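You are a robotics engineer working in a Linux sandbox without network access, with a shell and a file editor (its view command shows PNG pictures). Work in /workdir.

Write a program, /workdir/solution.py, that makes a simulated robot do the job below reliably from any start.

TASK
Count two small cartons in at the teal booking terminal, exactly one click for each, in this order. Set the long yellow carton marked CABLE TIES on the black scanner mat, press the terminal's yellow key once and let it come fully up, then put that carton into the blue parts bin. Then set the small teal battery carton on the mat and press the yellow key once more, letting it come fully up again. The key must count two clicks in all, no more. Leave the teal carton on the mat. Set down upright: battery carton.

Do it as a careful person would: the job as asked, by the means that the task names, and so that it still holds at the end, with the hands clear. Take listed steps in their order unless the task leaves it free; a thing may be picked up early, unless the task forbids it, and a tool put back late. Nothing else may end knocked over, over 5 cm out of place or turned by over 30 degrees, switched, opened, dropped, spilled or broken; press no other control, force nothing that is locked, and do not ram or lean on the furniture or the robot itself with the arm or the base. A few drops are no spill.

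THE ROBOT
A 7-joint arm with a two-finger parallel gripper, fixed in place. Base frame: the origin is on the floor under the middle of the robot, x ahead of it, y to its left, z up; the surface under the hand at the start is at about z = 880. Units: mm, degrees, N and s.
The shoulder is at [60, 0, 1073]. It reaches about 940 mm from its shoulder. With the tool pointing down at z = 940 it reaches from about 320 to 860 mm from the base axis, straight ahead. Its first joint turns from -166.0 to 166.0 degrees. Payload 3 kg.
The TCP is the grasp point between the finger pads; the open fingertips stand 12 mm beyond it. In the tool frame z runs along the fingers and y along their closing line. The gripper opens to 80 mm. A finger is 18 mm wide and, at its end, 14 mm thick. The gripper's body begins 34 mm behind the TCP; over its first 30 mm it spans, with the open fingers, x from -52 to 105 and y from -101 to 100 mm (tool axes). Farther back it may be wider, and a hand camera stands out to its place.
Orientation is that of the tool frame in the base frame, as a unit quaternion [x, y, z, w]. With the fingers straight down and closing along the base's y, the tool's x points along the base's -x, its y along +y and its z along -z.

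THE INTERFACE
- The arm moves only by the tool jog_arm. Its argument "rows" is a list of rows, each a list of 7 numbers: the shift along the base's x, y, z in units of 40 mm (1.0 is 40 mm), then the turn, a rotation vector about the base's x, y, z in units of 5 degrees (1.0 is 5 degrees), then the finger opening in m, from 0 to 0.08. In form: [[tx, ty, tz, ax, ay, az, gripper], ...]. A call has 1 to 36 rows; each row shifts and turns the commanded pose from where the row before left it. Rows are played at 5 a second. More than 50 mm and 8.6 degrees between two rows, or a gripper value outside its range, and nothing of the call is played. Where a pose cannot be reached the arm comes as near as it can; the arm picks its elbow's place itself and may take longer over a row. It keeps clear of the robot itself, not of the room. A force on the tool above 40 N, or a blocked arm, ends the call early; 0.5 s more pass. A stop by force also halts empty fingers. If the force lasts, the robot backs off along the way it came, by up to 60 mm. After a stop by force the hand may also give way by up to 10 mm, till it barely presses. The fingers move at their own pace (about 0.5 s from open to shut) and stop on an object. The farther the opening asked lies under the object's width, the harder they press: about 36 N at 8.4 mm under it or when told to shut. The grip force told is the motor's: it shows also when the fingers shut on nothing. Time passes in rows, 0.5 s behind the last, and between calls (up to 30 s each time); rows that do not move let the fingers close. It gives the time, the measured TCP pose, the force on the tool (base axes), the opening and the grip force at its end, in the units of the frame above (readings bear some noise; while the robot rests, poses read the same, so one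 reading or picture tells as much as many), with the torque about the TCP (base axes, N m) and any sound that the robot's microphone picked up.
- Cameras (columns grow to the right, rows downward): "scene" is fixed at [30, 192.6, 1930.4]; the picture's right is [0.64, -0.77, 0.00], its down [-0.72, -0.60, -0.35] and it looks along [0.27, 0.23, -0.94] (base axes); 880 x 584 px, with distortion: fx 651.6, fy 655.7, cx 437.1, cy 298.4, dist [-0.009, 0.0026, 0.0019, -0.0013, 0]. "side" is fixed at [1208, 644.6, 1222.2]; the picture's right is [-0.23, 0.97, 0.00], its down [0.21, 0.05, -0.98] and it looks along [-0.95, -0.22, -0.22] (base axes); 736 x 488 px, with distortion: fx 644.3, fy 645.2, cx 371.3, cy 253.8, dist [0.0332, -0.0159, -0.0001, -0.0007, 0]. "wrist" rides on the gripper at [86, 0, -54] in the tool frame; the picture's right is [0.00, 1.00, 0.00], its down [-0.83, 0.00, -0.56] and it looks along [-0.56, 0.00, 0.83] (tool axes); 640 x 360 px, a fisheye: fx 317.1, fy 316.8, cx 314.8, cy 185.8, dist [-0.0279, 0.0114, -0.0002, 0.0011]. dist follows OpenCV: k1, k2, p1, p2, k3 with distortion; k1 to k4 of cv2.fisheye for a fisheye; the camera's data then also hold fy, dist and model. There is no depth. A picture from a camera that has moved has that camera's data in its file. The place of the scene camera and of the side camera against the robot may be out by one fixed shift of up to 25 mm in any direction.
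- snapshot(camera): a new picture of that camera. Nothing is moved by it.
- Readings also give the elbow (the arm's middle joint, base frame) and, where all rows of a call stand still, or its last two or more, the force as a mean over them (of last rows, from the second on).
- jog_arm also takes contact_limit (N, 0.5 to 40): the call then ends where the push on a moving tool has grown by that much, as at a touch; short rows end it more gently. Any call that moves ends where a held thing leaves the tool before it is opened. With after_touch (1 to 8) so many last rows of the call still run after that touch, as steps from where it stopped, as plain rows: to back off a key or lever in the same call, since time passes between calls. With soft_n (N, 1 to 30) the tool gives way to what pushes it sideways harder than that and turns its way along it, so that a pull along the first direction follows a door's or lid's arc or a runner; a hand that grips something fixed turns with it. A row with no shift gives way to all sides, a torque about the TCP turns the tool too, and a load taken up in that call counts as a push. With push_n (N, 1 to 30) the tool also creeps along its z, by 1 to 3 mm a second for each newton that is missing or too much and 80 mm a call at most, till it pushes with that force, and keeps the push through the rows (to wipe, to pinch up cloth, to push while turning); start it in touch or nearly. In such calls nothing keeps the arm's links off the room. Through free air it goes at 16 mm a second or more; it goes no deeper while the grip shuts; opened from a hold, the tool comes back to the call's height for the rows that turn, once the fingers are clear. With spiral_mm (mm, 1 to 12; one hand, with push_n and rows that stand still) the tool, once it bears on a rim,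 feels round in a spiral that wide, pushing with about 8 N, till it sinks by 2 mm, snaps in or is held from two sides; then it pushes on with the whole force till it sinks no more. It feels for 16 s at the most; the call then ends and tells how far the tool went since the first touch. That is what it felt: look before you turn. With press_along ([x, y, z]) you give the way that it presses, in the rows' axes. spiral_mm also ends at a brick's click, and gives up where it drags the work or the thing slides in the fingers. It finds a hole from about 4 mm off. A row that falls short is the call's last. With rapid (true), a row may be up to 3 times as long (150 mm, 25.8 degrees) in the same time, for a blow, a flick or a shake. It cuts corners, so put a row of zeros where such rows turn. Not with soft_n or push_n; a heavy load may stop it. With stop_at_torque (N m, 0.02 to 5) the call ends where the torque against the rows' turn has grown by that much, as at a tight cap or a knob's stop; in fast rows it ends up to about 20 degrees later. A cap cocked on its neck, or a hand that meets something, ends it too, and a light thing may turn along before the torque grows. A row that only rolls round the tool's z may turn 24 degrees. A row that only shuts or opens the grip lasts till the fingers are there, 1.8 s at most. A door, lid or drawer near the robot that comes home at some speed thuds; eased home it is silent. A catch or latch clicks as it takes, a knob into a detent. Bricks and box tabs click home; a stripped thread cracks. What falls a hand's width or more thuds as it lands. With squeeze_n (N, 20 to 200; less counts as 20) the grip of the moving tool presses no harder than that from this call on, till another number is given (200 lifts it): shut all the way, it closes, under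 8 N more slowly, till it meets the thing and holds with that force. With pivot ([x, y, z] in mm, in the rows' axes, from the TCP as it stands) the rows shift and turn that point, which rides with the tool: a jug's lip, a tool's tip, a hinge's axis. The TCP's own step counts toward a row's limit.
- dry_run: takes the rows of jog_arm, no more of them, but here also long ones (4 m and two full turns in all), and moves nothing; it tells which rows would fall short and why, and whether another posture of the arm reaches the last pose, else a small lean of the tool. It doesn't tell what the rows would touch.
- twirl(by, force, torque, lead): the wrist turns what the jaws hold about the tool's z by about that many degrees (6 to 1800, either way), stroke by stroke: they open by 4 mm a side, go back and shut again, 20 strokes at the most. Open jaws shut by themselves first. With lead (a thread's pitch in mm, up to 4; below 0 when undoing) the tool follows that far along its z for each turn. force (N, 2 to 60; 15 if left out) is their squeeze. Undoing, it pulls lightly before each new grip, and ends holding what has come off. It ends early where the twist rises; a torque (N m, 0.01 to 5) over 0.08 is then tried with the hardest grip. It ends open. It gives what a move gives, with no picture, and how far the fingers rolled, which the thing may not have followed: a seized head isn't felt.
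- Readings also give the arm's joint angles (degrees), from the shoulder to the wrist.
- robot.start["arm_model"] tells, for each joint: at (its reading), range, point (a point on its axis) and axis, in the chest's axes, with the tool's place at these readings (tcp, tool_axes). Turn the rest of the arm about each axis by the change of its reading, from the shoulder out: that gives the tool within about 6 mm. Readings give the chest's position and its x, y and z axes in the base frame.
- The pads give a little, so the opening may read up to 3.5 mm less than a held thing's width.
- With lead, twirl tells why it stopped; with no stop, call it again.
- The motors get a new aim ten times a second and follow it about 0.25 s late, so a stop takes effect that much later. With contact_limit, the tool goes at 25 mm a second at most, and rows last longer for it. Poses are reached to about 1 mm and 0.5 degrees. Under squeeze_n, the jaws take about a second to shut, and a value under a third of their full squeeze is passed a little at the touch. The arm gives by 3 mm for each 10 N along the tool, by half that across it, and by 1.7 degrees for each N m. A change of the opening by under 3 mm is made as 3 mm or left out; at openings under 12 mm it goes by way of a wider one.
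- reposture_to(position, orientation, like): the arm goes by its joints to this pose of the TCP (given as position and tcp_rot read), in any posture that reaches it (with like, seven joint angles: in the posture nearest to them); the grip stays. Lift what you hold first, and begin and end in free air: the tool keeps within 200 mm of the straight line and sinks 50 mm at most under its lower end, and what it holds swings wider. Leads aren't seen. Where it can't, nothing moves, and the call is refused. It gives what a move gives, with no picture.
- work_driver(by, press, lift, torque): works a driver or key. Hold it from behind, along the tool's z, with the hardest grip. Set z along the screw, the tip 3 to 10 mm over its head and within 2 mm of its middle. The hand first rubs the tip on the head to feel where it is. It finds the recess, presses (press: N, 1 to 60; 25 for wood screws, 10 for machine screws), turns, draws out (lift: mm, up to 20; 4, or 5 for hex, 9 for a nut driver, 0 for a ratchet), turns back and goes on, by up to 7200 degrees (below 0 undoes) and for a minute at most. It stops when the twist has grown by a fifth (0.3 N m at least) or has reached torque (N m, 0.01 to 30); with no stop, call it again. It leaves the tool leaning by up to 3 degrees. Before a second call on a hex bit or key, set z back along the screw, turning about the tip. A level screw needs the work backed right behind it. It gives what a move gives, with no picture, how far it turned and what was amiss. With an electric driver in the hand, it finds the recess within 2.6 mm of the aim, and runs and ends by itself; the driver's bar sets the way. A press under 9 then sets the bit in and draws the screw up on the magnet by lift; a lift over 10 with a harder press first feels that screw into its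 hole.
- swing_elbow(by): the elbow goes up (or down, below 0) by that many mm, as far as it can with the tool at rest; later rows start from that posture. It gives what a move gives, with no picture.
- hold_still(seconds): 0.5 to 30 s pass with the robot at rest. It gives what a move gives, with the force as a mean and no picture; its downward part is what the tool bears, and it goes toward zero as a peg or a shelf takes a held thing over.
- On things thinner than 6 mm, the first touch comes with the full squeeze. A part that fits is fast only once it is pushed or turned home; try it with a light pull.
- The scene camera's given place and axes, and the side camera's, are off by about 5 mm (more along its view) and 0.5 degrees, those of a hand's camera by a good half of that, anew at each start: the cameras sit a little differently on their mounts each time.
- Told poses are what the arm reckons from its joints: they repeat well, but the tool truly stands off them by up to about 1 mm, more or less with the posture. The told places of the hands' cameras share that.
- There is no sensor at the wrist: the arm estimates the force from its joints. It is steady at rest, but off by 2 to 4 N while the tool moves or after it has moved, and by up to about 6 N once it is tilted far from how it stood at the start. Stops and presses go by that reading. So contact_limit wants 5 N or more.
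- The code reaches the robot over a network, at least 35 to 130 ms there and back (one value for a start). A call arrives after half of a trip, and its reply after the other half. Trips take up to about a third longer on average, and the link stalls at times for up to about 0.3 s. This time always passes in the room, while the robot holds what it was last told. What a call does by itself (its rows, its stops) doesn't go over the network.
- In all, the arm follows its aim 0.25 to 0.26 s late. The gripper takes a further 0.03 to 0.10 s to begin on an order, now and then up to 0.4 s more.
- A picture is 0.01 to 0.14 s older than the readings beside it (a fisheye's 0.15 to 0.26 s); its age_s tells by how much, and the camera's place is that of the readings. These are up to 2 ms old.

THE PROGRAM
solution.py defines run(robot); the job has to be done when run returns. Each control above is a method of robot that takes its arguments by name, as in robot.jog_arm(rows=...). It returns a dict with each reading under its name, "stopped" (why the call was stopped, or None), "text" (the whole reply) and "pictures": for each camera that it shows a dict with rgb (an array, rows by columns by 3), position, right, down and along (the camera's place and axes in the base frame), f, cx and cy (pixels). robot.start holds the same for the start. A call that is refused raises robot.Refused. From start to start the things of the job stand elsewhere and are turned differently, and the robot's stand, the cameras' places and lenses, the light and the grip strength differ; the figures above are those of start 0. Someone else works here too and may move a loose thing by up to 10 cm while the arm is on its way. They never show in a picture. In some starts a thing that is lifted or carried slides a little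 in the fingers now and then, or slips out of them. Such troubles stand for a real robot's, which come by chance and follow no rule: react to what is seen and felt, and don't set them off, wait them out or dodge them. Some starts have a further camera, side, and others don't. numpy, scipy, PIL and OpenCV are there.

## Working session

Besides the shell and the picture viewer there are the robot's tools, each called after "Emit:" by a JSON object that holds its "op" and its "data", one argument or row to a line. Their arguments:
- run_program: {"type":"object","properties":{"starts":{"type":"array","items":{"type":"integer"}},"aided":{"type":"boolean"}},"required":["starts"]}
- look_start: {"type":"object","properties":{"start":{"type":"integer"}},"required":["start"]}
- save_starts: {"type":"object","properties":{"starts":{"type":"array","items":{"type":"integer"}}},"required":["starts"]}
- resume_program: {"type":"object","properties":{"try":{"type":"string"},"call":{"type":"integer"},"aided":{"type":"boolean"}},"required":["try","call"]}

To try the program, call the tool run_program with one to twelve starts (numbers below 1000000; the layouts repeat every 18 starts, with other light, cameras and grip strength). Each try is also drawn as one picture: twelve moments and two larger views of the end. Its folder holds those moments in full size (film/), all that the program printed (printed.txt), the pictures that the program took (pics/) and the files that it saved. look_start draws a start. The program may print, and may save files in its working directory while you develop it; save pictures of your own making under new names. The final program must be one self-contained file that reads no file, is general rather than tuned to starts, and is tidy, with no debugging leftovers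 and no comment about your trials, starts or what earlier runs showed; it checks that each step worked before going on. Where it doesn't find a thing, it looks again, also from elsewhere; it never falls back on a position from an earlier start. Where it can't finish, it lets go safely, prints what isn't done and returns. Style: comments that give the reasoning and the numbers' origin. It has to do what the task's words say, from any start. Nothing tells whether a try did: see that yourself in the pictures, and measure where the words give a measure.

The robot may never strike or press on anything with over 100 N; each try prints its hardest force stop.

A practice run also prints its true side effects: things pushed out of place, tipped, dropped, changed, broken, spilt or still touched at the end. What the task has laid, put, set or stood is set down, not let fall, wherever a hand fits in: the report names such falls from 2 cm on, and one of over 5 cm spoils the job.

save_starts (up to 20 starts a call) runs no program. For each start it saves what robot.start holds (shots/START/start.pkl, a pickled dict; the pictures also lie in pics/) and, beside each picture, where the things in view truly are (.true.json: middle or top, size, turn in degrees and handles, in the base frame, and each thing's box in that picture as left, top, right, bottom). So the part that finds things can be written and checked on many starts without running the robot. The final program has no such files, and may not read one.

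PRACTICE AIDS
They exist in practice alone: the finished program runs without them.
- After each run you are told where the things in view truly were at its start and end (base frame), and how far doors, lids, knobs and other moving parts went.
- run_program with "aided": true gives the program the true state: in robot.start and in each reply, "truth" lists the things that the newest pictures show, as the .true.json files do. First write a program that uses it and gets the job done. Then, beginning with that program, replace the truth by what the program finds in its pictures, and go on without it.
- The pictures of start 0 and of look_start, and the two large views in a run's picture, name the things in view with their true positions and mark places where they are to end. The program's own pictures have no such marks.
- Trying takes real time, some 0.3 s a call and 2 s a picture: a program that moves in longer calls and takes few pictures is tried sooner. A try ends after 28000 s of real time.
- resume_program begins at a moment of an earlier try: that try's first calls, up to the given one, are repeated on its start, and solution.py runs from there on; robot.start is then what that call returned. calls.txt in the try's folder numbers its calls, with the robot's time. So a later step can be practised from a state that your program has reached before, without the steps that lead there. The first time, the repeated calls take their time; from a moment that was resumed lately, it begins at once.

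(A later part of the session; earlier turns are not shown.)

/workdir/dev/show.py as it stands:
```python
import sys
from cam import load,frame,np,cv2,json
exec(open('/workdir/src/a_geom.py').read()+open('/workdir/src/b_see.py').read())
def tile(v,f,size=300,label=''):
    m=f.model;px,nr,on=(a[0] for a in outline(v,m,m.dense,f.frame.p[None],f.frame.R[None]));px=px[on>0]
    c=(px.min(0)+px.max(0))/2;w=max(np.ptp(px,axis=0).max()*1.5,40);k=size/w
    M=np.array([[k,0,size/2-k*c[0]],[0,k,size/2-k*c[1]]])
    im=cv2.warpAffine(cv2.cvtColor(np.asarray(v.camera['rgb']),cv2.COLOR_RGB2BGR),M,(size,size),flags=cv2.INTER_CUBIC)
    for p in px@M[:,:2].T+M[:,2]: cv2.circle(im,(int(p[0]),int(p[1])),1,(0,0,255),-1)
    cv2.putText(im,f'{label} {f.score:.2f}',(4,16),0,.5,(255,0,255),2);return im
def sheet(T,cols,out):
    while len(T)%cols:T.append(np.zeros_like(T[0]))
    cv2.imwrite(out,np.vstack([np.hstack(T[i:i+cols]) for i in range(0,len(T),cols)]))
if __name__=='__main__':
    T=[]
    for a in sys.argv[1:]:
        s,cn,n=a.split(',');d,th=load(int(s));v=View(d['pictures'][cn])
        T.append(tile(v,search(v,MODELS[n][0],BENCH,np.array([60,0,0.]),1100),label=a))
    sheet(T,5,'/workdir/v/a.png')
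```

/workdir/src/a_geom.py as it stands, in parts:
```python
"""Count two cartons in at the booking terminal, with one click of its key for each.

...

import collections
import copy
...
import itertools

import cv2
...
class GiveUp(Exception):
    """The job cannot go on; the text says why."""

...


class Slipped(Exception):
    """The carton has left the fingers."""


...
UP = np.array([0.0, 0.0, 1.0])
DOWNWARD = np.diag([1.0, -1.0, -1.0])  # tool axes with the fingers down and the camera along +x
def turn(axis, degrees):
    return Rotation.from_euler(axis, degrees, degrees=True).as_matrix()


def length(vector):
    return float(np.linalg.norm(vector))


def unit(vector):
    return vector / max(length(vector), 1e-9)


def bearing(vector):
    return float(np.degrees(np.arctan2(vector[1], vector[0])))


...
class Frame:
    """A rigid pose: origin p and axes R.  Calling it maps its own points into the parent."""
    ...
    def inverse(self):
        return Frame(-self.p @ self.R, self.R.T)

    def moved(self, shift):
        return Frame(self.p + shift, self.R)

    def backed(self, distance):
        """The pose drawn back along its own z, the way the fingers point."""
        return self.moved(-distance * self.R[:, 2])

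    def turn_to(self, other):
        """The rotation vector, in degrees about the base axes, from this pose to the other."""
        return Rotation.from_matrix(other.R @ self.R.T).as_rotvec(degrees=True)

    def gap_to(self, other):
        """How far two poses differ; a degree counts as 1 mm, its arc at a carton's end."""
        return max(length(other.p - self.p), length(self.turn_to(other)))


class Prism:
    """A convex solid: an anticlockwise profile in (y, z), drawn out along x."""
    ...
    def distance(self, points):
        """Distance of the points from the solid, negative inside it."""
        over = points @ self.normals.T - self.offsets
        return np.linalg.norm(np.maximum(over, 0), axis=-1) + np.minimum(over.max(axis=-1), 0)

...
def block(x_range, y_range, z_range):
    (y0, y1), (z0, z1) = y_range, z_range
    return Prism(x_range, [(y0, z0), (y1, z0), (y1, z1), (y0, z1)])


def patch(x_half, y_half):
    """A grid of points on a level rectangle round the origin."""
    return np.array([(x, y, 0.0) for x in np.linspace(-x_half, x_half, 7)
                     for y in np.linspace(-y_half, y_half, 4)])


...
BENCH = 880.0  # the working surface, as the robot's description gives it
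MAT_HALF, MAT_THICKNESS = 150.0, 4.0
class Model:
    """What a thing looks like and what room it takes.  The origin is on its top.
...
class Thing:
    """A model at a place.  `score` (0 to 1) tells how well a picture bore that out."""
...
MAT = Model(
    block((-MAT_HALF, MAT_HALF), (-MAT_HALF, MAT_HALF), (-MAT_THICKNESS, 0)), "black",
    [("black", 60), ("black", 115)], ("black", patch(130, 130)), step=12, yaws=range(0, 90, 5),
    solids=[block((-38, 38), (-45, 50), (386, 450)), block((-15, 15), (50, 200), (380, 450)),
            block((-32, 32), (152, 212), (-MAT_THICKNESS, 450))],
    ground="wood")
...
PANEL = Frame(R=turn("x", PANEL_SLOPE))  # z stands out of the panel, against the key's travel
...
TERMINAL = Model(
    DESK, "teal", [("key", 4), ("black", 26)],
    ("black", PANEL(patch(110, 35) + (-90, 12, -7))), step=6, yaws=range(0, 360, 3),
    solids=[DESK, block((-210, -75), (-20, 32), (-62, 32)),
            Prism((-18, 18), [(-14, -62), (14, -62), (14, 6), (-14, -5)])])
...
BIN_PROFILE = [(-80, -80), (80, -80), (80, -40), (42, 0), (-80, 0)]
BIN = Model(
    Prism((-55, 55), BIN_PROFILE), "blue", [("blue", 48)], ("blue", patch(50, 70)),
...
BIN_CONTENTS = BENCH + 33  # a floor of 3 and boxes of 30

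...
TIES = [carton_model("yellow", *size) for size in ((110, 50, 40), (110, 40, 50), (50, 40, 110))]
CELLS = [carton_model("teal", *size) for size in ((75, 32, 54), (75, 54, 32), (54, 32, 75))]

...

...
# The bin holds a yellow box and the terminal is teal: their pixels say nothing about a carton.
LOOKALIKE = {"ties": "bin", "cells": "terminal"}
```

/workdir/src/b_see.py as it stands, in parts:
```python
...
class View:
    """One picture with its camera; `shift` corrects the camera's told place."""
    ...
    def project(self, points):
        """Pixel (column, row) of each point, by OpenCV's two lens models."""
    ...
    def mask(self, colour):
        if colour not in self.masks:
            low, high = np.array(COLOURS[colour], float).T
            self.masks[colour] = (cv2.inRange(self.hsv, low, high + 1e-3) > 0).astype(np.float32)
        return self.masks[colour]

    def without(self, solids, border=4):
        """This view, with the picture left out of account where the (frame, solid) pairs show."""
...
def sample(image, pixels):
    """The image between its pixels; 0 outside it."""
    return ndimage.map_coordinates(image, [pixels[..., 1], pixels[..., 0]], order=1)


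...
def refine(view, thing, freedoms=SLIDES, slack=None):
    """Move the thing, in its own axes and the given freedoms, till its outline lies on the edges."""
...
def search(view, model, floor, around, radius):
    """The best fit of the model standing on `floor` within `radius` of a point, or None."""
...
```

View /workdir/v/a.png

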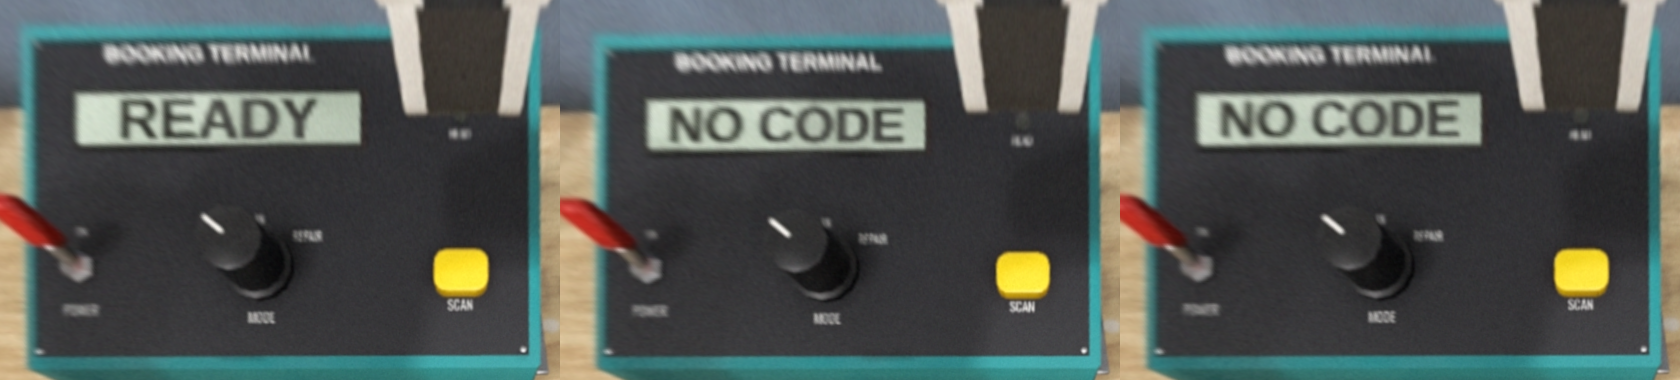

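```bash
cd /workdir; ls src
cat > src/c_move.py <<'E'


# ---------------------------------------------------------------------------------------------
# The arm's body, its reach, and the room it moves in
# ---------------------------------------------------------------------------------------------

# From the robot's description and its arm model.  The last two axes cross 207 behind the TCP,
# and the wrist's middle lies 88 beside that point.
SHOULDER = np.array([60.0, 0.0, 1073.0])
UPPER_ARM, FOREARM, HAND, WRIST_OFFSET = 326.6, 392.8, 207.0, 88.0
LONGEST_SPAN = UPPER_ARM + FOREARM - 7  # the elbow's stop keeps the arm from going quite straight
EYE, GAZE = np.array([86.0, 0.0, -54.0]), np.array([-0.56, 0.0, 0.83])  # hand camera, tool frame
WIDEST, FINGERTIP = 80.0, 12.0
CLUTTER = 20.0  # pens and paper may lie anywhere on the bench, and are no higher than this

# In the tool frame: the gripper's body, the box on its back, and the camera with its stalk.
HAND_BODY = np.vstack(
    [block((-18, 18), (-102, 102), (-105, -34)).wire, block((-52, -18), (-16, 16), (-84, -44)).wire,
     Frame(R=turn("z", -90))(Prism((-13, 13), [(98, -49), (74, -66), (30, -93), (87, -84), (111, -68)]).wire)])


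@functools.lru_cache(maxsize=None)
def fingers(opening):
    """Both fingers as solids: a pad 15 thick, and a shank that widens to 27 toward the hand."""
    gap = opening / 2
    pad = block((-9, 9), (gap, gap + 15), (-6, FINGERTIP))
    shank = Prism((-9, 9), [(gap, -34), (gap + 27, -34), (gap + 27, -22), (gap + 15, -6), (gap, -6)])
    return [(Frame(R=turn("z", side)), solid) for side in (0, 180) for solid in (pad, shank)]


def hand_pose(place, heading, lean=0.0, roll=0.0):
    """The fingers down and the camera toward `heading`; `lean` points them away from the camera."""
    axes = Rotation.from_euler("ZYX", (heading, lean, roll), degrees=True).as_matrix()
    return Frame(place, axes @ DOWNWARD)


def inward(place):
    """The heading from a place to the robot.  A camera on that side looks out over the bench."""
    return bearing(place - SHOULDER) + 180


def hand_angles(pose):
    """Heading, lean and roll.  The heading is counted round the way that the last joint can turn:
    its range (-209 to 119) has its middle 45 degrees from the camera facing inward."""
    heading, lean, roll = Rotation.from_matrix(pose.R @ DOWNWARD).as_euler("ZYX", degrees=True)
    middle = inward(pose.p) + 45
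    return np.array([middle + (heading - middle + 180) % 360 - 180, lean, roll])


def twist(pose):
    """About what the last joint reads in this pose."""
    return inward(pose.p) - hand_angles(pose)[0]


def wrist_middle(pose):
    along = pose.R[:, 2]
    back = SHOULDER - pose.p
    return pose.p - HAND * along + WRIST_OFFSET * unit(back - (back @ along) * along)


def in_reach(pose):
    """Whether the arm spans the way to the pose, with 25 degrees to spare in the last joint."""
    return 280 < length(wrist_middle(pose) - SHOULDER) < LONGEST_SPAN and -184 < twist(pose) < 94


def arm_spheres(pose):
    """Middles and radii of balls that cover wrist and forearm, the elbow being up."""
    wrist = wrist_middle(pose)
    span, way = length(wrist - SHOULDER), unit(wrist - SHOULDER)
    along = min((span ** 2 + UPPER_ARM ** 2 - FOREARM ** 2) / (2 * span), UPPER_ARM)
    elbow = SHOULDER + along * way + np.sqrt(UPPER_ARM ** 2 - along ** 2) * unit(UP - way[2] * way)
    last_links = pose([(0, 0, -130), (0, 0, -180), (0, 0, -232), (0, 72, -135), (0, -72, -135)])
    return (np.vstack([last_links, np.linspace(wrist, elbow, 7)]),
            np.array([52, 55, 62, 32, 32] + [90] * 7))


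def viewpoint(target, heading, lean, distance):
    """The hand pose from which the camera looks straight at the target from that far."""
    pose = hand_pose(target, heading, lean)
    return pose.moved(-pose.R @ (EYE + distance * GAZE))


def sweep(waypoints, stride=25.0, degrees=7.0):
    """The poses, one a row, along straight lines through the waypoints, without the first."""
    poses = []
    for start, end in zip(waypoints, waypoints[1:]):
        first, last = hand_angles(start), hand_angles(end)
        count = int(np.ceil(max(length(end.p - start.p) / stride, length(last - first) / degrees) - 1e-3))
        poses += [hand_pose(start.p + share * (end.p - start.p), *(first + share * (last - first)))
                  for share in np.linspace(0, 1, count + 1)[1:]]
    return poses


def detours(start, goal):
    """Ways from start to goal as (length, waypoints): straight, raised, drawn in to the robot."""
    low = min(start.p[2], goal.p[2])
    heights = [low + rise for rise in (0, 15, 30, 50, 80, 130)] + [max(start.p[2], goal.p[2])]
    for height, first_pull, last_pull in itertools.product(heights, (0, 100, 220), (0, 100, 220)):
        corners = [pose.moved(max(height - pose.p[2], 0) * UP + pull * turn("z", inward(pose.p))[:, 0])
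                   for pose, pull in ((start, first_pull), (goal, last_pull))]
        waypoints = [start] + corners + [goal]
        yield sum(length(b.p - a.p) for a, b in zip(waypoints, waypoints[1:])), waypoints


def ranked(options, judge):
    """The (cost, option) pairs' options, cheapest first.  `judge` is slow, so it is asked only as
    an option comes up; it adds to the cost, or rules the option out with infinity."""
    heap = [(cost, number, False, option) for number, (cost, option) in enumerate(options)]
    heapq.heapify(heap)
    while heap:
        cost, number, judged, option = heapq.heappop(heap)
        if judged:
            yield option
        elif (extra := judge(option)) < np.inf:
            heapq.heappush(heap, (cost + extra, number, True, option))


def tightness(gap, least, ample):
    """The cost of a clearance: none if it is ample, 20 at the least allowed, infinite below."""
    return np.inf if gap < least else 20 * max(ample - gap, 0) / (ample - least)


class Room:
    """The things as last seen, by name."""

    def __init__(self):
        self.things = {}

    def solids(self):
        for thing in self.things.values():
            for solid in thing.model.solids:
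                yield thing.frame, solid

    def clearance(self, poses, opening, load=None, touching_down=False):
        """The least gap, up to 40, between the room and the hand, arm and load in these poses.

        `load` is the held carton in the tool frame.  Only in touching down may fingers and load
        come lower than the clutter on the bench.
        """
        tips = np.vstack([frame(solid.wire) for frame, solid in fingers(round(opening))])
        carried = load.frame(load.model.shape.wire) if load else np.empty((0, 3))
        body, tips, carried = (np.vstack([pose(part) for pose in poses])
                               for part in (HAND_BODY, tips, carried))
        middles, radii = (np.concatenate(part) for part in zip(*map(arm_spheres, poses)))
        points = np.vstack([body, tips, carried])
        gap = min(40, (body if touching_down else points)[:, 2].min() - BENCH - CLUTTER,
                  tips[:, 2].min() - BENCH)
        low, high = points.min(axis=0) - 40, points.max(axis=0) + 40
        for frame, solid in self.solids():
            corners, local = frame(solid.corners), frame.inverse()
            gap = min(gap, (solid.distance(local(middles)) - radii).min())
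            if (corners.min(axis=0) < high).all() and (corners.max(axis=0) > low).all():
                gap = min(gap, solid.distance(local(points)).min())
        return gap


# ---------------------------------------------------------------------------------------------
# Driving the arm
# ---------------------------------------------------------------------------------------------

MOST_ROWS = 36
SQUEEZE = 20  # N, the gentlest grip there is: these are light cartons
TOUCH = 7  # N, just over the 2 to 4 N by which the force reading wanders in a move


class Arm:
    """The robot's calls in terms of poses and millimetres."""

    def __init__(self, robot):
        self.robot = robot
        self.opening = WIDEST  # as asked; `width` is as measured
        self.load = None  # the carton in the fingers, as a Thing in the tool frame
        self.read(robot.start)

    def read(self, reply):
        self.pose = Frame(reply["position"], Rotation.from_quat(reply["tcp_rot"]).as_matrix())
        self.width = reply["opening"]

    def picture(self, camera):
        return self.robot.snapshot(camera=camera)["pictures"][camera]

    def rows(self, poses):
        return [[*((b.p - a.p) / 40).tolist(), *(a.turn_to(b) / 5).tolist(), self.opening / 1000]
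                for a, b in zip([self.pose] + poses, poses)]

    def can_follow(self, waypoints):
        """Ask the robot itself, which knows its joints and its own body, in few and long rows."""
        poses = sweep([self.pose] + waypoints, stride=120, degrees=40)
        try:
            return not poses or "would fall short" not in self.robot.dry_run(rows=self.rows(poses))["text"]
        except self.robot.Refused:
            return False

    def jog(self, poses, **limits):
        reply = self.robot.jog_arm(rows=self.rows(poses), **limits)
        self.read(reply)
        # Fingers that are 6 mm closer than the carton is wide hold nothing; the pads give by 3.5.
        if self.load and ("left the tool" in reply["text"] or self.width < self.load.model.size[1] - 6):
            self.load = None
            raise Slipped("the carton left the fingers")
        return reply

    def go(self, *waypoints):
        """Move through free air, at 125 mm/s at most.  A last row at rest lets the arm settle, for
        a picture may be a quarter of a second old."""
        poses = sweep([self.pose, *waypoints]) + [waypoints[-1]]
        for first in range(0, len(poses), MOST_ROWS):
            reply = self.jog(poses[first:first + MOST_ROWS])
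            if reply["stopped"]:
                raise Hindered(reply["stopped"])
        if self.pose.gap_to(waypoints[-1]) > 6:
            raise Hindered("the arm fell short of its aim")

    def feel(self, goal, gently=0.0):
        """Move straight to the goal unless something is touched first; tell whether it was.

        A stop takes a quarter of a second, in which the push grows by 3.3 N a millimetre.  So the
        last `gently` mm, where a touch is meant to come, go in rows of 1.25 mm (6 mm/s).
        """
        way = goal.p - self.pose.p
        near = goal.moved(-unit(way) * min(gently, length(way)))
        poses = sweep([self.pose, near], stride=15) + sweep([near, goal], stride=1.25) or [goal]
        return any(self.jog(poses[first:first + MOST_ROWS], contact_limit=TOUCH)["stopped"]
                   for first in range(0, len(poses), MOST_ROWS))

    def set_fingers(self, opening):
        self.load = None
        if opening != self.opening:
            self.opening = opening
            self.jog([self.pose], squeeze_n=SQUEEZE)
E
cat > src/d_job.py <<'E'


# ---------------------------------------------------------------------------------------------
# Where a carton can be gripped and put
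# ---------------------------------------------------------------------------------------------

# A straight approach from `hover` to `pose`, and poses that have to be in reach after it.
Approach = collections.namedtuple("Approach", "hover pose opening onward", defaults=[()])


def grips(model):
    """(cost, the tool's pose in the carton's frame).  Best is upright, over the middle and 16
    deep, where the pads lie wholly on the card; the bin may call for less, and for a lean."""
    reach = model.size[0] / 2 - 25
    for heading, lean, shift, depth in itertools.product(
            (0, 180), range(-10, 46, 5), (0, reach / 2, reach, -reach / 2), (16, 10, 5)):
        place = turn("z", heading) @ (shift, 0, -depth)
        yield 0.5 * abs(lean) + 0.6 * abs(shift) + (16 - depth), hand_pose(place, heading, lean)


def mat_spots(mat, load):
    """(cost, approach) for putting the load on the mat.  The front half keeps the wrist from
    under the scanner's head, and a camera facing the robot suits the next grip."""
    for x, y, yaw in itertools.product((0, -40, 40), (-50, -70, 0), range(0, 360, 15)):
        pose = mat.frame @ Frame((x, y, load.model.height), turn("z", yaw)) @ load.frame.inverse()
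        yield (0.2 * abs(x) + 0.3 * abs(y + 50) + 0.15 * abs(twist(pose)),
               Approach(pose.moved(32 * UP), pose, min(load.model.size[1] + 20, WIDEST)))


def bin_spots(bin_, load):
    """(cost, approach) for putting the load in the bin, lengthwise: only so do the fingers fit
    beside it, and they open by just 3 a side.  Far from the robot it helps to turn it a little
    and to keep to the near end; if the hand still does not fit, it stops up to 12 short."""
    to_robot = bin_.frame.inverse()(SHOULDER)
    near_end, near_side = np.sign(to_robot[1]), np.sign(to_robot[0])
    facing = np.sign(load.frame.R[0, 0])  # which end of the carton is on the camera's side
    for askew, shift, across, short in itertools.product(
            (0, 7, 14, 20), (0, 10, 20, 30, 40), (0, 2.5), (0, 4, 8, 12)):
        yaw = 90 * near_end * facing - askew * near_end * near_side
        top = BIN_CONTENTS + short + load.model.height
        pose = Frame((0, 0, top), bin_.frame.R @ turn("z", yaw)) @ load.frame.inverse()
        pose.p[:2] = bin_.frame((across * near_side * -1, shift * near_end, 0))[:2]
        # Hovering, the carton's foot is 10 over the rim.
        hover = pose.moved((bin_.frame.p[2] + 10 + load.model.height - top) * UP)
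        yield (0.6 * askew + 0.15 * shift + across + 3 * short,
               Approach(hover, pose, load.model.size[1] + 6))


def lies_within(carton, frame, half_x, half_y):
    return (np.abs(frame.inverse()(carton.corners())[:, :2]) < (half_x, half_y)).all()


# ---------------------------------------------------------------------------------------------
# The job
# ---------------------------------------------------------------------------------------------

SEEN = 0.52  # a score from which a fit is believed: a thing wholly out of view gets 0.4
TRIES = 8
LABELS = {"ties": "the CABLE TIES carton", "cells": "the battery carton", "mat": "the scanner mat",
          "terminal": "the booking terminal", "bin": "the parts bin"}


class Job:
    def __init__(self, robot):
        self.arm, self.room = Arm(robot), Room()
        self.things = self.room.things
        self.scene_error = np.zeros(3)  # of the scene camera's told place, in the base frame
        self.eye_error = np.zeros(3)  # of the hand camera's, in the tool frame
        self.held = None  # the name of the carton that was last gripped
        self.station = 0.0  # the bearing of the work from the robot

    # -- Moving ---------------------------------------------------------------------------------

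    def hand_opening(self):
        return self.arm.width if self.arm.load else max(self.arm.width, self.arm.opening)

    def route(self, goal, then=()):
        """The shortest clear way to the goal from which the arm also reaches `then`, or None."""
        start, opening, load = self.arm.pose, self.hand_opening(), self.arm.load
        at_ends = self.room.clearance([start, goal], opening, load)

        def judge(waypoints):
            poses = sweep(waypoints, stride=12) or [goal]
            if not all(map(in_reach, poses[3:])):  # the first few may only be leaving the limit
                return np.inf
            # No way can be asked to be clearer than its own ends.
            gap = self.room.clearance(poses, opening, load)
            return 5 * tightness(gap, min(8, at_ends - 1.5), min(22, at_ends))

        for waypoints in itertools.islice(ranked(detours(start, goal), judge), 3):
            if self.arm.can_follow(waypoints[1:] + list(then)):
                return waypoints[1:]
        return None

    def choose(self, options, judge, purpose):
        """The best approach that the arm can get to, and the way to its hover pose."""
        for approach in itertools.islice(ranked(options, judge), 15):
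            way = self.route(approach.hover, [approach.pose, *approach.onward])
            if way:
                return approach, way
        raise Hindered(f"no clear way {purpose}")

    def judge_approach(self, approach, load=None, least=4, ample=12):
        if not (in_reach(approach.hover) and in_reach(approach.pose)):
            return np.inf
        poses = sweep([approach.pose, approach.hover], stride=15) + [approach.pose]
        return tightness(self.room.clearance(poses, approach.opening, load, True), least, ample)

    def turning_cost(self, pose):
        return 0.1 * abs(hand_angles(pose)[0] - hand_angles(self.arm.pose)[0])

    def stand_back(self, swing=0.0):
        """Go where the camera overlooks the bench: 380 from the shoulder, which is well short of
        the scanner, and 320 over the bench."""
        place = SHOULDER + turn("z", self.station + swing) @ (380, 0, BENCH + 320 - SHOULDER[2])
        goal = hand_pose(place, inward(place), 5)
        if "mat" in self.things:
            way = self.route(goal)
        else:  # with the scanner's place unknown, the hand first draws straight in
            here = self.arm.pose
            pull = max(length((here.p - SHOULDER)[:2]) - 380, 0)
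            way = [here.moved(pull * turn("z", inward(here.p))[:, 0]), goal]
        if not way:
            raise Hindered("no clear way back from the bench")
        self.arm.go(*way)

    # -- Looking --------------------------------------------------------------------------------

    def scene_view(self):
        return View(self.arm.picture("scene"), self.scene_error)

    def hand_view(self):
        pose = self.arm.pose
        view = View(self.arm.picture("wrist"), pose.R @ self.eye_error)
        return view.without([(pose @ frame, solid) for frame, solid in fingers(round(self.arm.width))])

    def surface(self, place):
        """The height of what a carton would stand on there, the bin aside."""
        mat = self.things.get("mat")
        on_mat = mat and (np.abs(mat.frame.inverse()(place)[:2]) < MAT_HALF).all()
        return BENCH + (MAT_THICKNESS if on_mat else 0)

    def find(self, view, name, around=SHOULDER, radius=1100):
        """The thing as the view shows it within the radius, or None."""
        lookalike = self.things.get(LOOKALIKE.get(name))
        if lookalike:
            view = view.without([(lookalike.frame, lookalike.model.shape)])
        floor = self.surface(around) if name in LOOKALIKE else BENCH
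        fits = [search(view, model, floor, around, radius) for model in MODELS[name]]
        # A carton is taken to have fallen over only if that fits clearly better.
        best = max(filter(None, fits), default=None,
                   key=lambda fit: fit.score + 0.08 * (fit.model is MODELS[name][0]))
        if best and name in LOOKALIKE and (rise := self.surface(best.middle()) - floor):
            best = refine(view, Thing(best.model, best.frame.moved(rise * UP)))
        return best if best and best.score > SEEN else None

    def survey(self):
        """Find everything: roughly in the scene picture, then with the hand camera."""
        scene = View(self.arm.robot.start["pictures"]["scene"])
        rough = {name: self.find(scene, name) for name in ("mat", "terminal", "bin")}
        places = [thing.middle() for thing in rough.values() if thing] or [self.arm.pose.p]
        self.station = bearing(np.mean(places, axis=0) - SHOULDER)
        found = {}
        for swing in (0, 30, -30, 60, -60):
            self.stand_back(swing)
            view = self.hand_view()
            for name in ("mat", "terminal", "bin"):
                found[name] = found.get(name) or self.find(view, name)
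            if all(found.values()):
                break
        else:
            raise GiveUp("not found: " + ", ".join(LABELS[name] for name in found if not found[name]))
        self.things.update(found)
        # The mat is square; the scanner's post stands on the side to which the panel rises.
        mat, terminal = found["mat"], found["terminal"]
        quarters = round((bearing(terminal.frame.R[:, 0]) - bearing(mat.frame.R[:, 0])) / 90)
        mat.frame = mat.frame @ Frame(R=turn("z", 90 * quarters))
        # The scene camera may be out by 25 and 5 more; a greater difference is a false fit.
        errors = [found[name].frame.p - rough[name].frame.p for name in ("mat", "terminal") if rough[name]]
        errors = [error for error in errors if length(error) < 50]
        self.scene_error = np.mean(errors, axis=0) if errors else np.zeros(3)
        scene = View(scene.camera, self.scene_error)
        for name in ("ties", "cells", "device"):
            fits = [fit for fit in (self.find(view, name), self.find(scene, name)) if fit]
            if fits:
                self.things[name] = max(fits, key=lambda fit: fit.score)

    def glance(self, *names):
        """See in the scene picture whether loose things have been moved.  The arm may hide one,
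        so only a sight of it elsewhere counts, and by more than that camera can be out."""
        view = self.scene_view()
        for name in filter(self.things.get, names):
            known = self.things[name]
            fit = self.find(view, name, known.middle(), 130)
            if fit and fit.score > 0.7 and length(fit.middle() - known.middle()) > 18:
                self.things[name] = fit

    def go_to_look(self, target, heading, distance):
        """Point the hand camera at the target, from about that heading and that far."""
        options = []
        for swing, lean, farther in itertools.product((0, 25, -25, 60, -60), (0, 12, 24, 36), (0, 35, 70, 120)):
            pose = viewpoint(target, heading + swing, lean, distance + farther)
            options.append((0.3 * abs(swing) + 0.5 * lean + 0.2 * farther, Approach(pose, pose, 0)))

        def judge(look):
            if not in_reach(look.pose):
                return np.inf
            return tightness(self.room.clearance([look.pose], self.hand_opening(), self.arm.load), 12, 25)

        self.arm.go(*self.choose(options, judge, "to look from")[1])

    def look_around(self, name):
        """Seek a thing that is not where it was: from here, then from further places."""
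        last = self.things.get(name)
        for swing in (None, 0, 30, -30, 60, -60):
            if swing is not None:
                self.stand_back(swing)
            for view in (self.hand_view(), self.scene_view()):
                fit = last and self.find(view, name, last.middle(), 160) or self.find(view, name)
                if fit:
                    self.things[name] = fit
                    return
        raise GiveUp(f"{LABELS[name]} is not to be found")

    def inspect(self, name, heading=None, distance=180):
        """Measure a thing from close by.  From 180 a whole carton fills a third of the picture."""
        for _ in range(4):
            if name in self.things:
                target = self.things[name].frame.p
                self.go_to_look(target, inward(target) if heading is None else heading, distance)
                fit = self.find(self.hand_view(), name, target, 130)
                if fit:
                    self.things[name] = fit
                    if length(fit.frame.p - target) < 35:  # else it was seen askance or in part
                        return fit
                    continue
            self.look_around(name)
        raise Hindered(f"{LABELS[name]} cannot be made out")

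    def confirm(self, name):
        """Check from where the hand is that a thing still stands where it was measured."""
        known = self.things[name]
        view = self.hand_view()
        if self.arm.load:
            view = view.without([(self.arm.pose @ self.arm.load.frame, self.arm.load.model.shape)], 10)
        fit = refine(view, known)
        if fit.score < 0.45 or fit.frame.gap_to(known.frame) > 9:
            self.things[name] = self.find(view, name, known.middle(), 130) or known
            raise Hindered(f"{LABELS[name]} is not where it was")
        return fit

    def check_load(self):
        """See whether the carton has slid or swung in the fingers.  Less than 4 is taken for the
        camera's own error."""
        load, pose = self.arm.load, self.arm.pose
        fit = refine(self.hand_view(), Thing(load.model, pose @ load.frame), (0, 2, 4), slack=12)
        seen = pose.inverse() @ fit.frame
        if fit.score > SEEN and seen.gap_to(load.frame) > 4:
            load.frame = seen
            return True
        return False

    # -- Picking and putting --------------------------------------------------------------------

    def plan_grip(self, name, for_bin):
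        """The best grip on the carton as it stands; for the bin, one that also fits in there."""
        carton = self.things[name]
        options = []
        for cost, grip in grips(carton.model):
            pose = carton.frame @ grip
            hover = pose.moved((carton.frame.p[2] + FINGERTIP + 22 - pose.p[2]) * UP)
            for narrower in (0, 12):  # 15 a side are for the cameras' errors; 9 do in a tight place
                opening = min(carton.model.size[1] + 30, WIDEST) - narrower
                options.append((cost + narrower + self.turning_cost(pose) + 0.1 * abs(twist(pose)),
                                Approach(hover, pose, opening, [])))

        def judge(approach):
            extra = self.judge_approach(approach, ample=11)
            if for_bin and extra < np.inf:
                load = Thing(carton.model, approach.pose.inverse() @ carton.frame)
                spots = [(cost, (cost, spot)) for cost, spot in bin_spots(self.things["bin"], load)]
                for cost, spot in ranked(spots, lambda pair: self.judge_bin_spot(pair[1], load)):
                    approach.onward[:] = [approach.hover, spot.hover, spot.pose]
                    return extra + cost + self.judge_bin_spot(spot, load)
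                return np.inf
            return extra

        return self.choose(options, judge, f"to grip {LABELS[name]}")

    def judge_bin_spot(self, spot, load):
        return self.judge_approach(spot, load, least=1, ample=5)

    def pick(self, name, for_bin):
        arm = self.arm
        arm.set_fingers(WIDEST)
        if for_bin:
            self.inspect("bin", distance=240)
        if name not in self.things:
            self.look_around(name)
        lengthwise = [self.things[name].frame @ hand_pose((0, 0, 0), end) for end in (0, 180)]
        handier = min(lengthwise, key=lambda pose: abs(twist(pose) + 15))
        carton = self.inspect(name, hand_angles(handier)[0])
        approach, way = self.plan_grip(name, for_bin)
        arm.opening = approach.opening
        arm.go(*way)
        self.confirm(name)
        try:
            if arm.feel(approach.pose):
                raise Hindered(f"the fingers touched something beside {LABELS[name]}")
            self.confirm(name)
            arm.set_fingers(0)
            if abs(arm.width - carton.model.size[1]) > 5:
                raise Hindered(f"the fingers closed to {arm.width:.0f} mm on {LABELS[name]}")
        except Hindered:
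            arm.set_fingers(approach.opening)
            arm.go(approach.hover)
            raise
        self.take_over(name)
        arm.go(arm.pose.moved(32 * UP))

    def take_over(self, name):
        """Note how the gripped carton sits in the hand.  The fingers have squared and centred it,
        so whatever the picture shows of an offset to the side is the camera's own."""
        carton, pose = self.things.pop(name), self.arm.pose
        fit = refine(self.hand_view(), carton)
        seen = pose.inverse() @ (fit if fit.score > SEEN else carton).frame
        if fit.score > SEEN and abs(seen.p[1]) < 6:
            self.eye_error[1] -= seen.p[1]
        across = np.array([0, np.sign(seen.R[1, 1]), 0])
        up = unit(seen.R[:, 2] * (1, 0, 1))
        axes = np.column_stack([np.cross(across, up), across, up])
        self.held, self.arm.load = name, Thing(carton.model, Frame(seen.p * (1, 0, 1), axes))

    def plan_put(self, in_bin):
        load = self.arm.load
        if in_bin:
            return self.choose(bin_spots(self.things["bin"], load),
                               lambda spot: self.judge_bin_spot(spot, load), "into the bin")
        return self.choose(mat_spots(self.things["mat"], load),
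                           lambda spot: self.judge_approach(spot, load, 8, 25), "onto the mat")

    def put(self, in_bin):
        arm = self.arm
        self.glance("ties", "cells", "bin")
        spot, way = self.plan_put(in_bin)
        arm.go(*way)
        changed = self.check_load()
        if in_bin:
            self.things["bin"] = self.confirm("bin")
        if changed or in_bin:
            spot, way = self.plan_put(in_bin)
            arm.go(*way)
        self.lower(spot.pose, past=3 if in_bin else 6)
        if arm.pose.p[2] - spot.pose.p[2] > 12:
            arm.go(spot.hover)
            self.check_load()
            raise Hindered("the carton met something on its way down")
        self.let_go(spot.opening, spot.hover.p[2])

    def lower(self, pose, past):
        """Lower the load till it rests, at most `past` beyond the pose.  A stop well before it
        is tried again: a wandering force reading does not stop twice in one place."""
        deepest = pose.moved(-past * UP)
        for _ in range(4):
            before = self.arm.pose.p[2]
            touched = self.arm.feel(deepest, gently=past + 8)
            height = self.arm.pose.p[2]
            if not touched or height < pose.p[2] + 2 or before - height < 2:
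                return

    def let_go(self, opening, height):
        """Open, and rise straight till the fingertips are 20 over the carton."""
        arm = self.arm
        carton = self.things[self.held] = Thing(arm.load.model, arm.pose @ arm.load.frame)
        arm.set_fingers(opening)
        height = max(height, carton.corners()[:, 2].max() + FINGERTIP + 20)
        arm.go(arm.pose.moved((height - arm.pose.p[2]) * UP))

    def after_slip(self):
        """Open and rise, clear of a carton that may stand between the fingers or under them."""
        arm = self.arm
        model = MODELS[self.held][0]
        place = np.append(arm.pose.p[:2], self.surface(arm.pose.p) + model.height)
        arm.set_fingers(model.size[1] + 6)
        rise = max(place[2] + FINGERTIP + 35 - arm.pose.p[2], 0)
        if rise:
            arm.feel(arm.pose.moved(rise * UP))
        self.things[self.held] = Thing(model, Frame(place, arm.pose.R @ DOWNWARD))

    def on_mat(self, name):
        """Whether the carton, as last seen, is wholly on the mat, and upright if it has to be."""
        carton = self.things[name]
        return (lies_within(carton, self.things["mat"].frame, MAT_HALF - 10, MAT_HALF - 10)
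                and (name == "ties" or carton.model is CELLS[0]))

    def in_bin(self):
        """Look whether the long carton lies in the bin."""
        self.things.pop("ties", None)
        bin_ = self.inspect("bin", distance=240)
        view = self.hand_view()
        for model in TIES[:2]:
            fit = search(view, model, BIN_CONTENTS, bin_.frame.p, 40)
            if fit and fit.score > 0.4 and lies_within(fit, bin_.frame, 62, 88):
                return True
        return False

    def bring(self, name, in_bin=False):
        """Set the carton down on the mat or in the bin, and see that it is there."""
        for _ in range(TRIES):
            try:
                if not self.arm.load:
                    self.pick(name, in_bin)
                self.put(in_bin)
                if self.in_bin() if in_bin else self.inspect(name) and self.on_mat(name):
                    return
                print(f"{LABELS[name]} is not in its place yet")
            except Slipped as trouble:
                print(f"{trouble}; looking for it")
                self.after_slip()
            except Hindered as trouble:
                print(f"{trouble}; trying again")
        raise GiveUp(f"{LABELS[name]} could not be put in its place")

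    # -- The key --------------------------------------------------------------------------------

    def plan_press(self):
        """Shut fingertips on the key's cap, along its travel; leaning outward if it is far."""
        panel = self.things["terminal"].frame @ PANEL
        outward = turn("z", inward(panel.p))[:, 1]
        options = []
        for swing, lean in itertools.product((0, 20, -20, 40, -40), (0, 6, 12, 18, 24)):
            axes = Rotation.from_rotvec(lean * outward, degrees=True).as_matrix()
            pose = Frame(panel.p, axes @ panel.R @ turn("z", swing - 90) @ DOWNWARD).backed(FINGERTIP)
            options.append((0.3 * abs(swing) + lean, Approach(pose.moved(65 * panel.R[:, 2]), pose, 0)))

        def judge(press):
            if not in_reach(press.pose.moved(-10 * panel.R[:, 2])):
                return np.inf
            return self.judge_approach(press._replace(pose=press.pose.moved(14 * panel.R[:, 2])), least=3, ample=6)

        return self.choose(options, judge, "to the key")

    def measure_key(self, view):
        """Correct the terminal's place by its outline, then by the middle of the key's own cap."""
        terminal = refine(view, self.things["terminal"], slack=14)
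        panel = terminal.frame @ PANEL
        grid = np.array([(x, y, 0.0) for x in range(-30, 31) for y in range(-30, 31)])
        cap = grid[sample(view.mask("key"), view.project(panel(grid))) > 0.5]
        if terminal.score < 0.45 or not 350 < len(cap) < 1000:  # the cap is 26 x 24
            raise Hindered("the yellow key cannot be made out")
        self.things["terminal"] = Thing(TERMINAL, terminal.frame.moved(panel.R @ cap.mean(axis=0)))

    def read_display(self, view):
        """The lettering of the display, 142 x 26 beside the key, free of brightness and contrast."""
        panel = self.things["terminal"].frame @ PANEL
        x, y = np.meshgrid(np.arange(-186, -55.0), np.arange(71, 92.0))
        points = panel(np.stack([x, y, np.full(x.shape, -7.0)], axis=-1))
        letters = sample(view.rgb[..., 1], view.project(points))
        return unit(letters - letters.mean())

    def press_key(self, force):
        """One stroke down and up, all in one call; tell whether the terminal counted it."""
        arm = self.arm
        arm.set_fingers(0)
        arm.go(*self.plan_press()[1])
        self.measure_key(self.hand_view())
        press, way = self.plan_press()
        arm.go(*way)
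        before = self.read_display(self.hand_view())
        out = self.things["terminal"].frame.R @ PANEL.R[:, 2]
        # The cap is expected within 4 of its place; it travels 3, and the arm gives 0.3 a newton.
        start, deepest = press.pose.moved(12 * out), press.pose.moved(-(7 + 0.3 * force) * out)
        arm.go(start)
        stroke = sweep([arm.pose, deepest], stride=1.1) + [deepest.moved(back * out) for back in (12, 24)]
        reply = arm.jog(stroke, contact_limit=force, after_touch=2)
        self.counted = "click" in str(reply.get("heard"))
        arm.go(press.hover)
        after = self.read_display(self.hand_view())
        print("press", force, self.counted, (before * after).sum(), reply["text"].splitlines()[-2:])
        return self.counted or (before * after).sum() < 0.7

    def book(self, name):
        """Count the carton on the mat in, with one click."""
        for force in (12, 22, 32):
            self.glance(name)
            if not self.on_mat(name):
                self.bring(name)
            if self.press_key(force):
                return
        raise GiveUp("the key does not click")

    # -- All in order ---------------------------------------------------------------------------

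    def finish(self):
        self.stand_back()

    def steps(self):
        return [("find the things", self.survey),
                ("set the CABLE TIES carton on the mat", lambda: self.bring("ties")),
                ("count it in", lambda: self.book("ties")),
                ("put it into the bin", lambda: self.bring("ties", in_bin=True)),
                ("set the battery carton on the mat", lambda: self.bring("cells")),
                ("count it in", lambda: self.book("cells")),
                ("take the hand clear", self.finish)]


def run(robot):
    job = Job(robot)
    steps = job.steps()
    for number, (_, step) in enumerate(steps):
        try:
            step()
        except (GiveUp, Hindered, robot.Refused) as trouble:
            print(f"Stopped: {trouble}.  Not done: " + "; ".join(text for text, _ in steps[number:]))
            return
    print("Both cartons are counted in.")
E
python3 - <<'E'
p='/workdir/src/a_geom.py';s=open(p).read()
s=s.replace("import copy\nimport itertools\n","import collections\nimport copy\nimport functools\nimport heapq\nimport itertools\n")
s=s.replace('''class Slipped(Exception):''','''class Hindered(Exception):
    """A step did not go as planned, and may be tried again after a new look."""


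class Slipped(Exception):''')
s=s.replace('''    solids=[block((-MAT_HALF, MAT_HALF), (-MAT_HALF, MAT_HALF), (-MAT_THICKNESS, 0)),
            block((-38, 38), (-45, 50), (386, 450)), block''','''    solids=[block((-38, 38), (-45, 50), (386, 450)), block''')
a=s.index('BIN = Model(');b=s.index('BIN_CONTENTS')
s=s[:a]+'''BIN = Model(
    Prism((-55, 55), BIN_PROFILE), "blue", [("blue", 48)], ("blue", patch(50, 70)),
    step=8, yaws=range(0, 360, 8),
    # From above its ends look alike, so the arm takes all four walls to be of full height.
    solids=[block(x, y, (-80, 0)) for x, y in (((-55, -52), (-80, 80)), ((52, 55), (-80, 80)),
                                               ((-55, 55), (-80, -77)), ((-55, 55), (77, 80)))])
'''+s[b:]
s=s.replace('''MODELS = {"mat": [MAT], "terminal": [TERMINAL], "bin": [BIN], "ties": TIES, "cells": CELLS}''','''# A green box with a black top lies near the cartons.  It is no part of the job, only in the way.
DEVICE = Model(block((-40, 40), (-60, 60), (-50, 0)), "green", [("green", 42)], ("black", patch(30, 50)),
               step=8, yaws=range(0, 180, 10))

MODELS = {"mat": [MAT], "terminal": [TERMINAL], "bin": [BIN], "ties": TIES, "cells": CELLS,
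          "device": [DEVICE]}''')
open(p,'w').write(s)
E
cd dev; python3 - <<'E'
from show import *
T=[]
for s in range(0,18):
    d,th=load(s)
    if 'tagged direct box' not in th: print(s,'none');continue
    t=th['tagged direct box']
    for cn in ('scene','wrist'):
        v=View(d['pictures'][cn]);f=Thing(DEVICE,Frame(t['centre'][:2]+[930],turn('z',t['yaw'])))
        px=v.project(f.middle())
        if 0<px[0]<v.clear.shape[1] and 0<px[1]<v.clear.shape[0]:
            g=search(v,DEVICE,BENCH,np.array([60,0,0.]),1100)
            if g: print(s,cn,round(g.score,2),(g.frame.p-f.frame.p).round())
            T.append(tile(v,g or f,200,label=f'{s}{cn}'))
sheet(T[:28],7,'/workdir/v/a.png')
E
```

```text
a_geom.py
b_see.py
0 scene 0.93 [-12.   5.   0.]
0 wrist 0.84 [-0. -1.  0.]
1 none
2 none
3 scene 0.99 [-10.   7.   0.]
4 none
5 none
6 none
7 none
8 none
9 scene 0.77 [-2.  4.  0.]
10 none
11 wrist 0.75 [-4. -5.  0.]
12 none
13 wrist 0.72 [-7.  3.  0.]
14 none
15 scene 0.84 [-3.  3.  0.]
15 wrist 0.65 [-2. -1.  0.]
16 scene 0.83 [ 0. -2.  0.]
16 wrist 0.98 [-2. -3.  0.]
17 scene 0.68 [-15.  -3.   0.]
17 wrist 0.99 [-1. -2.  0.]
```

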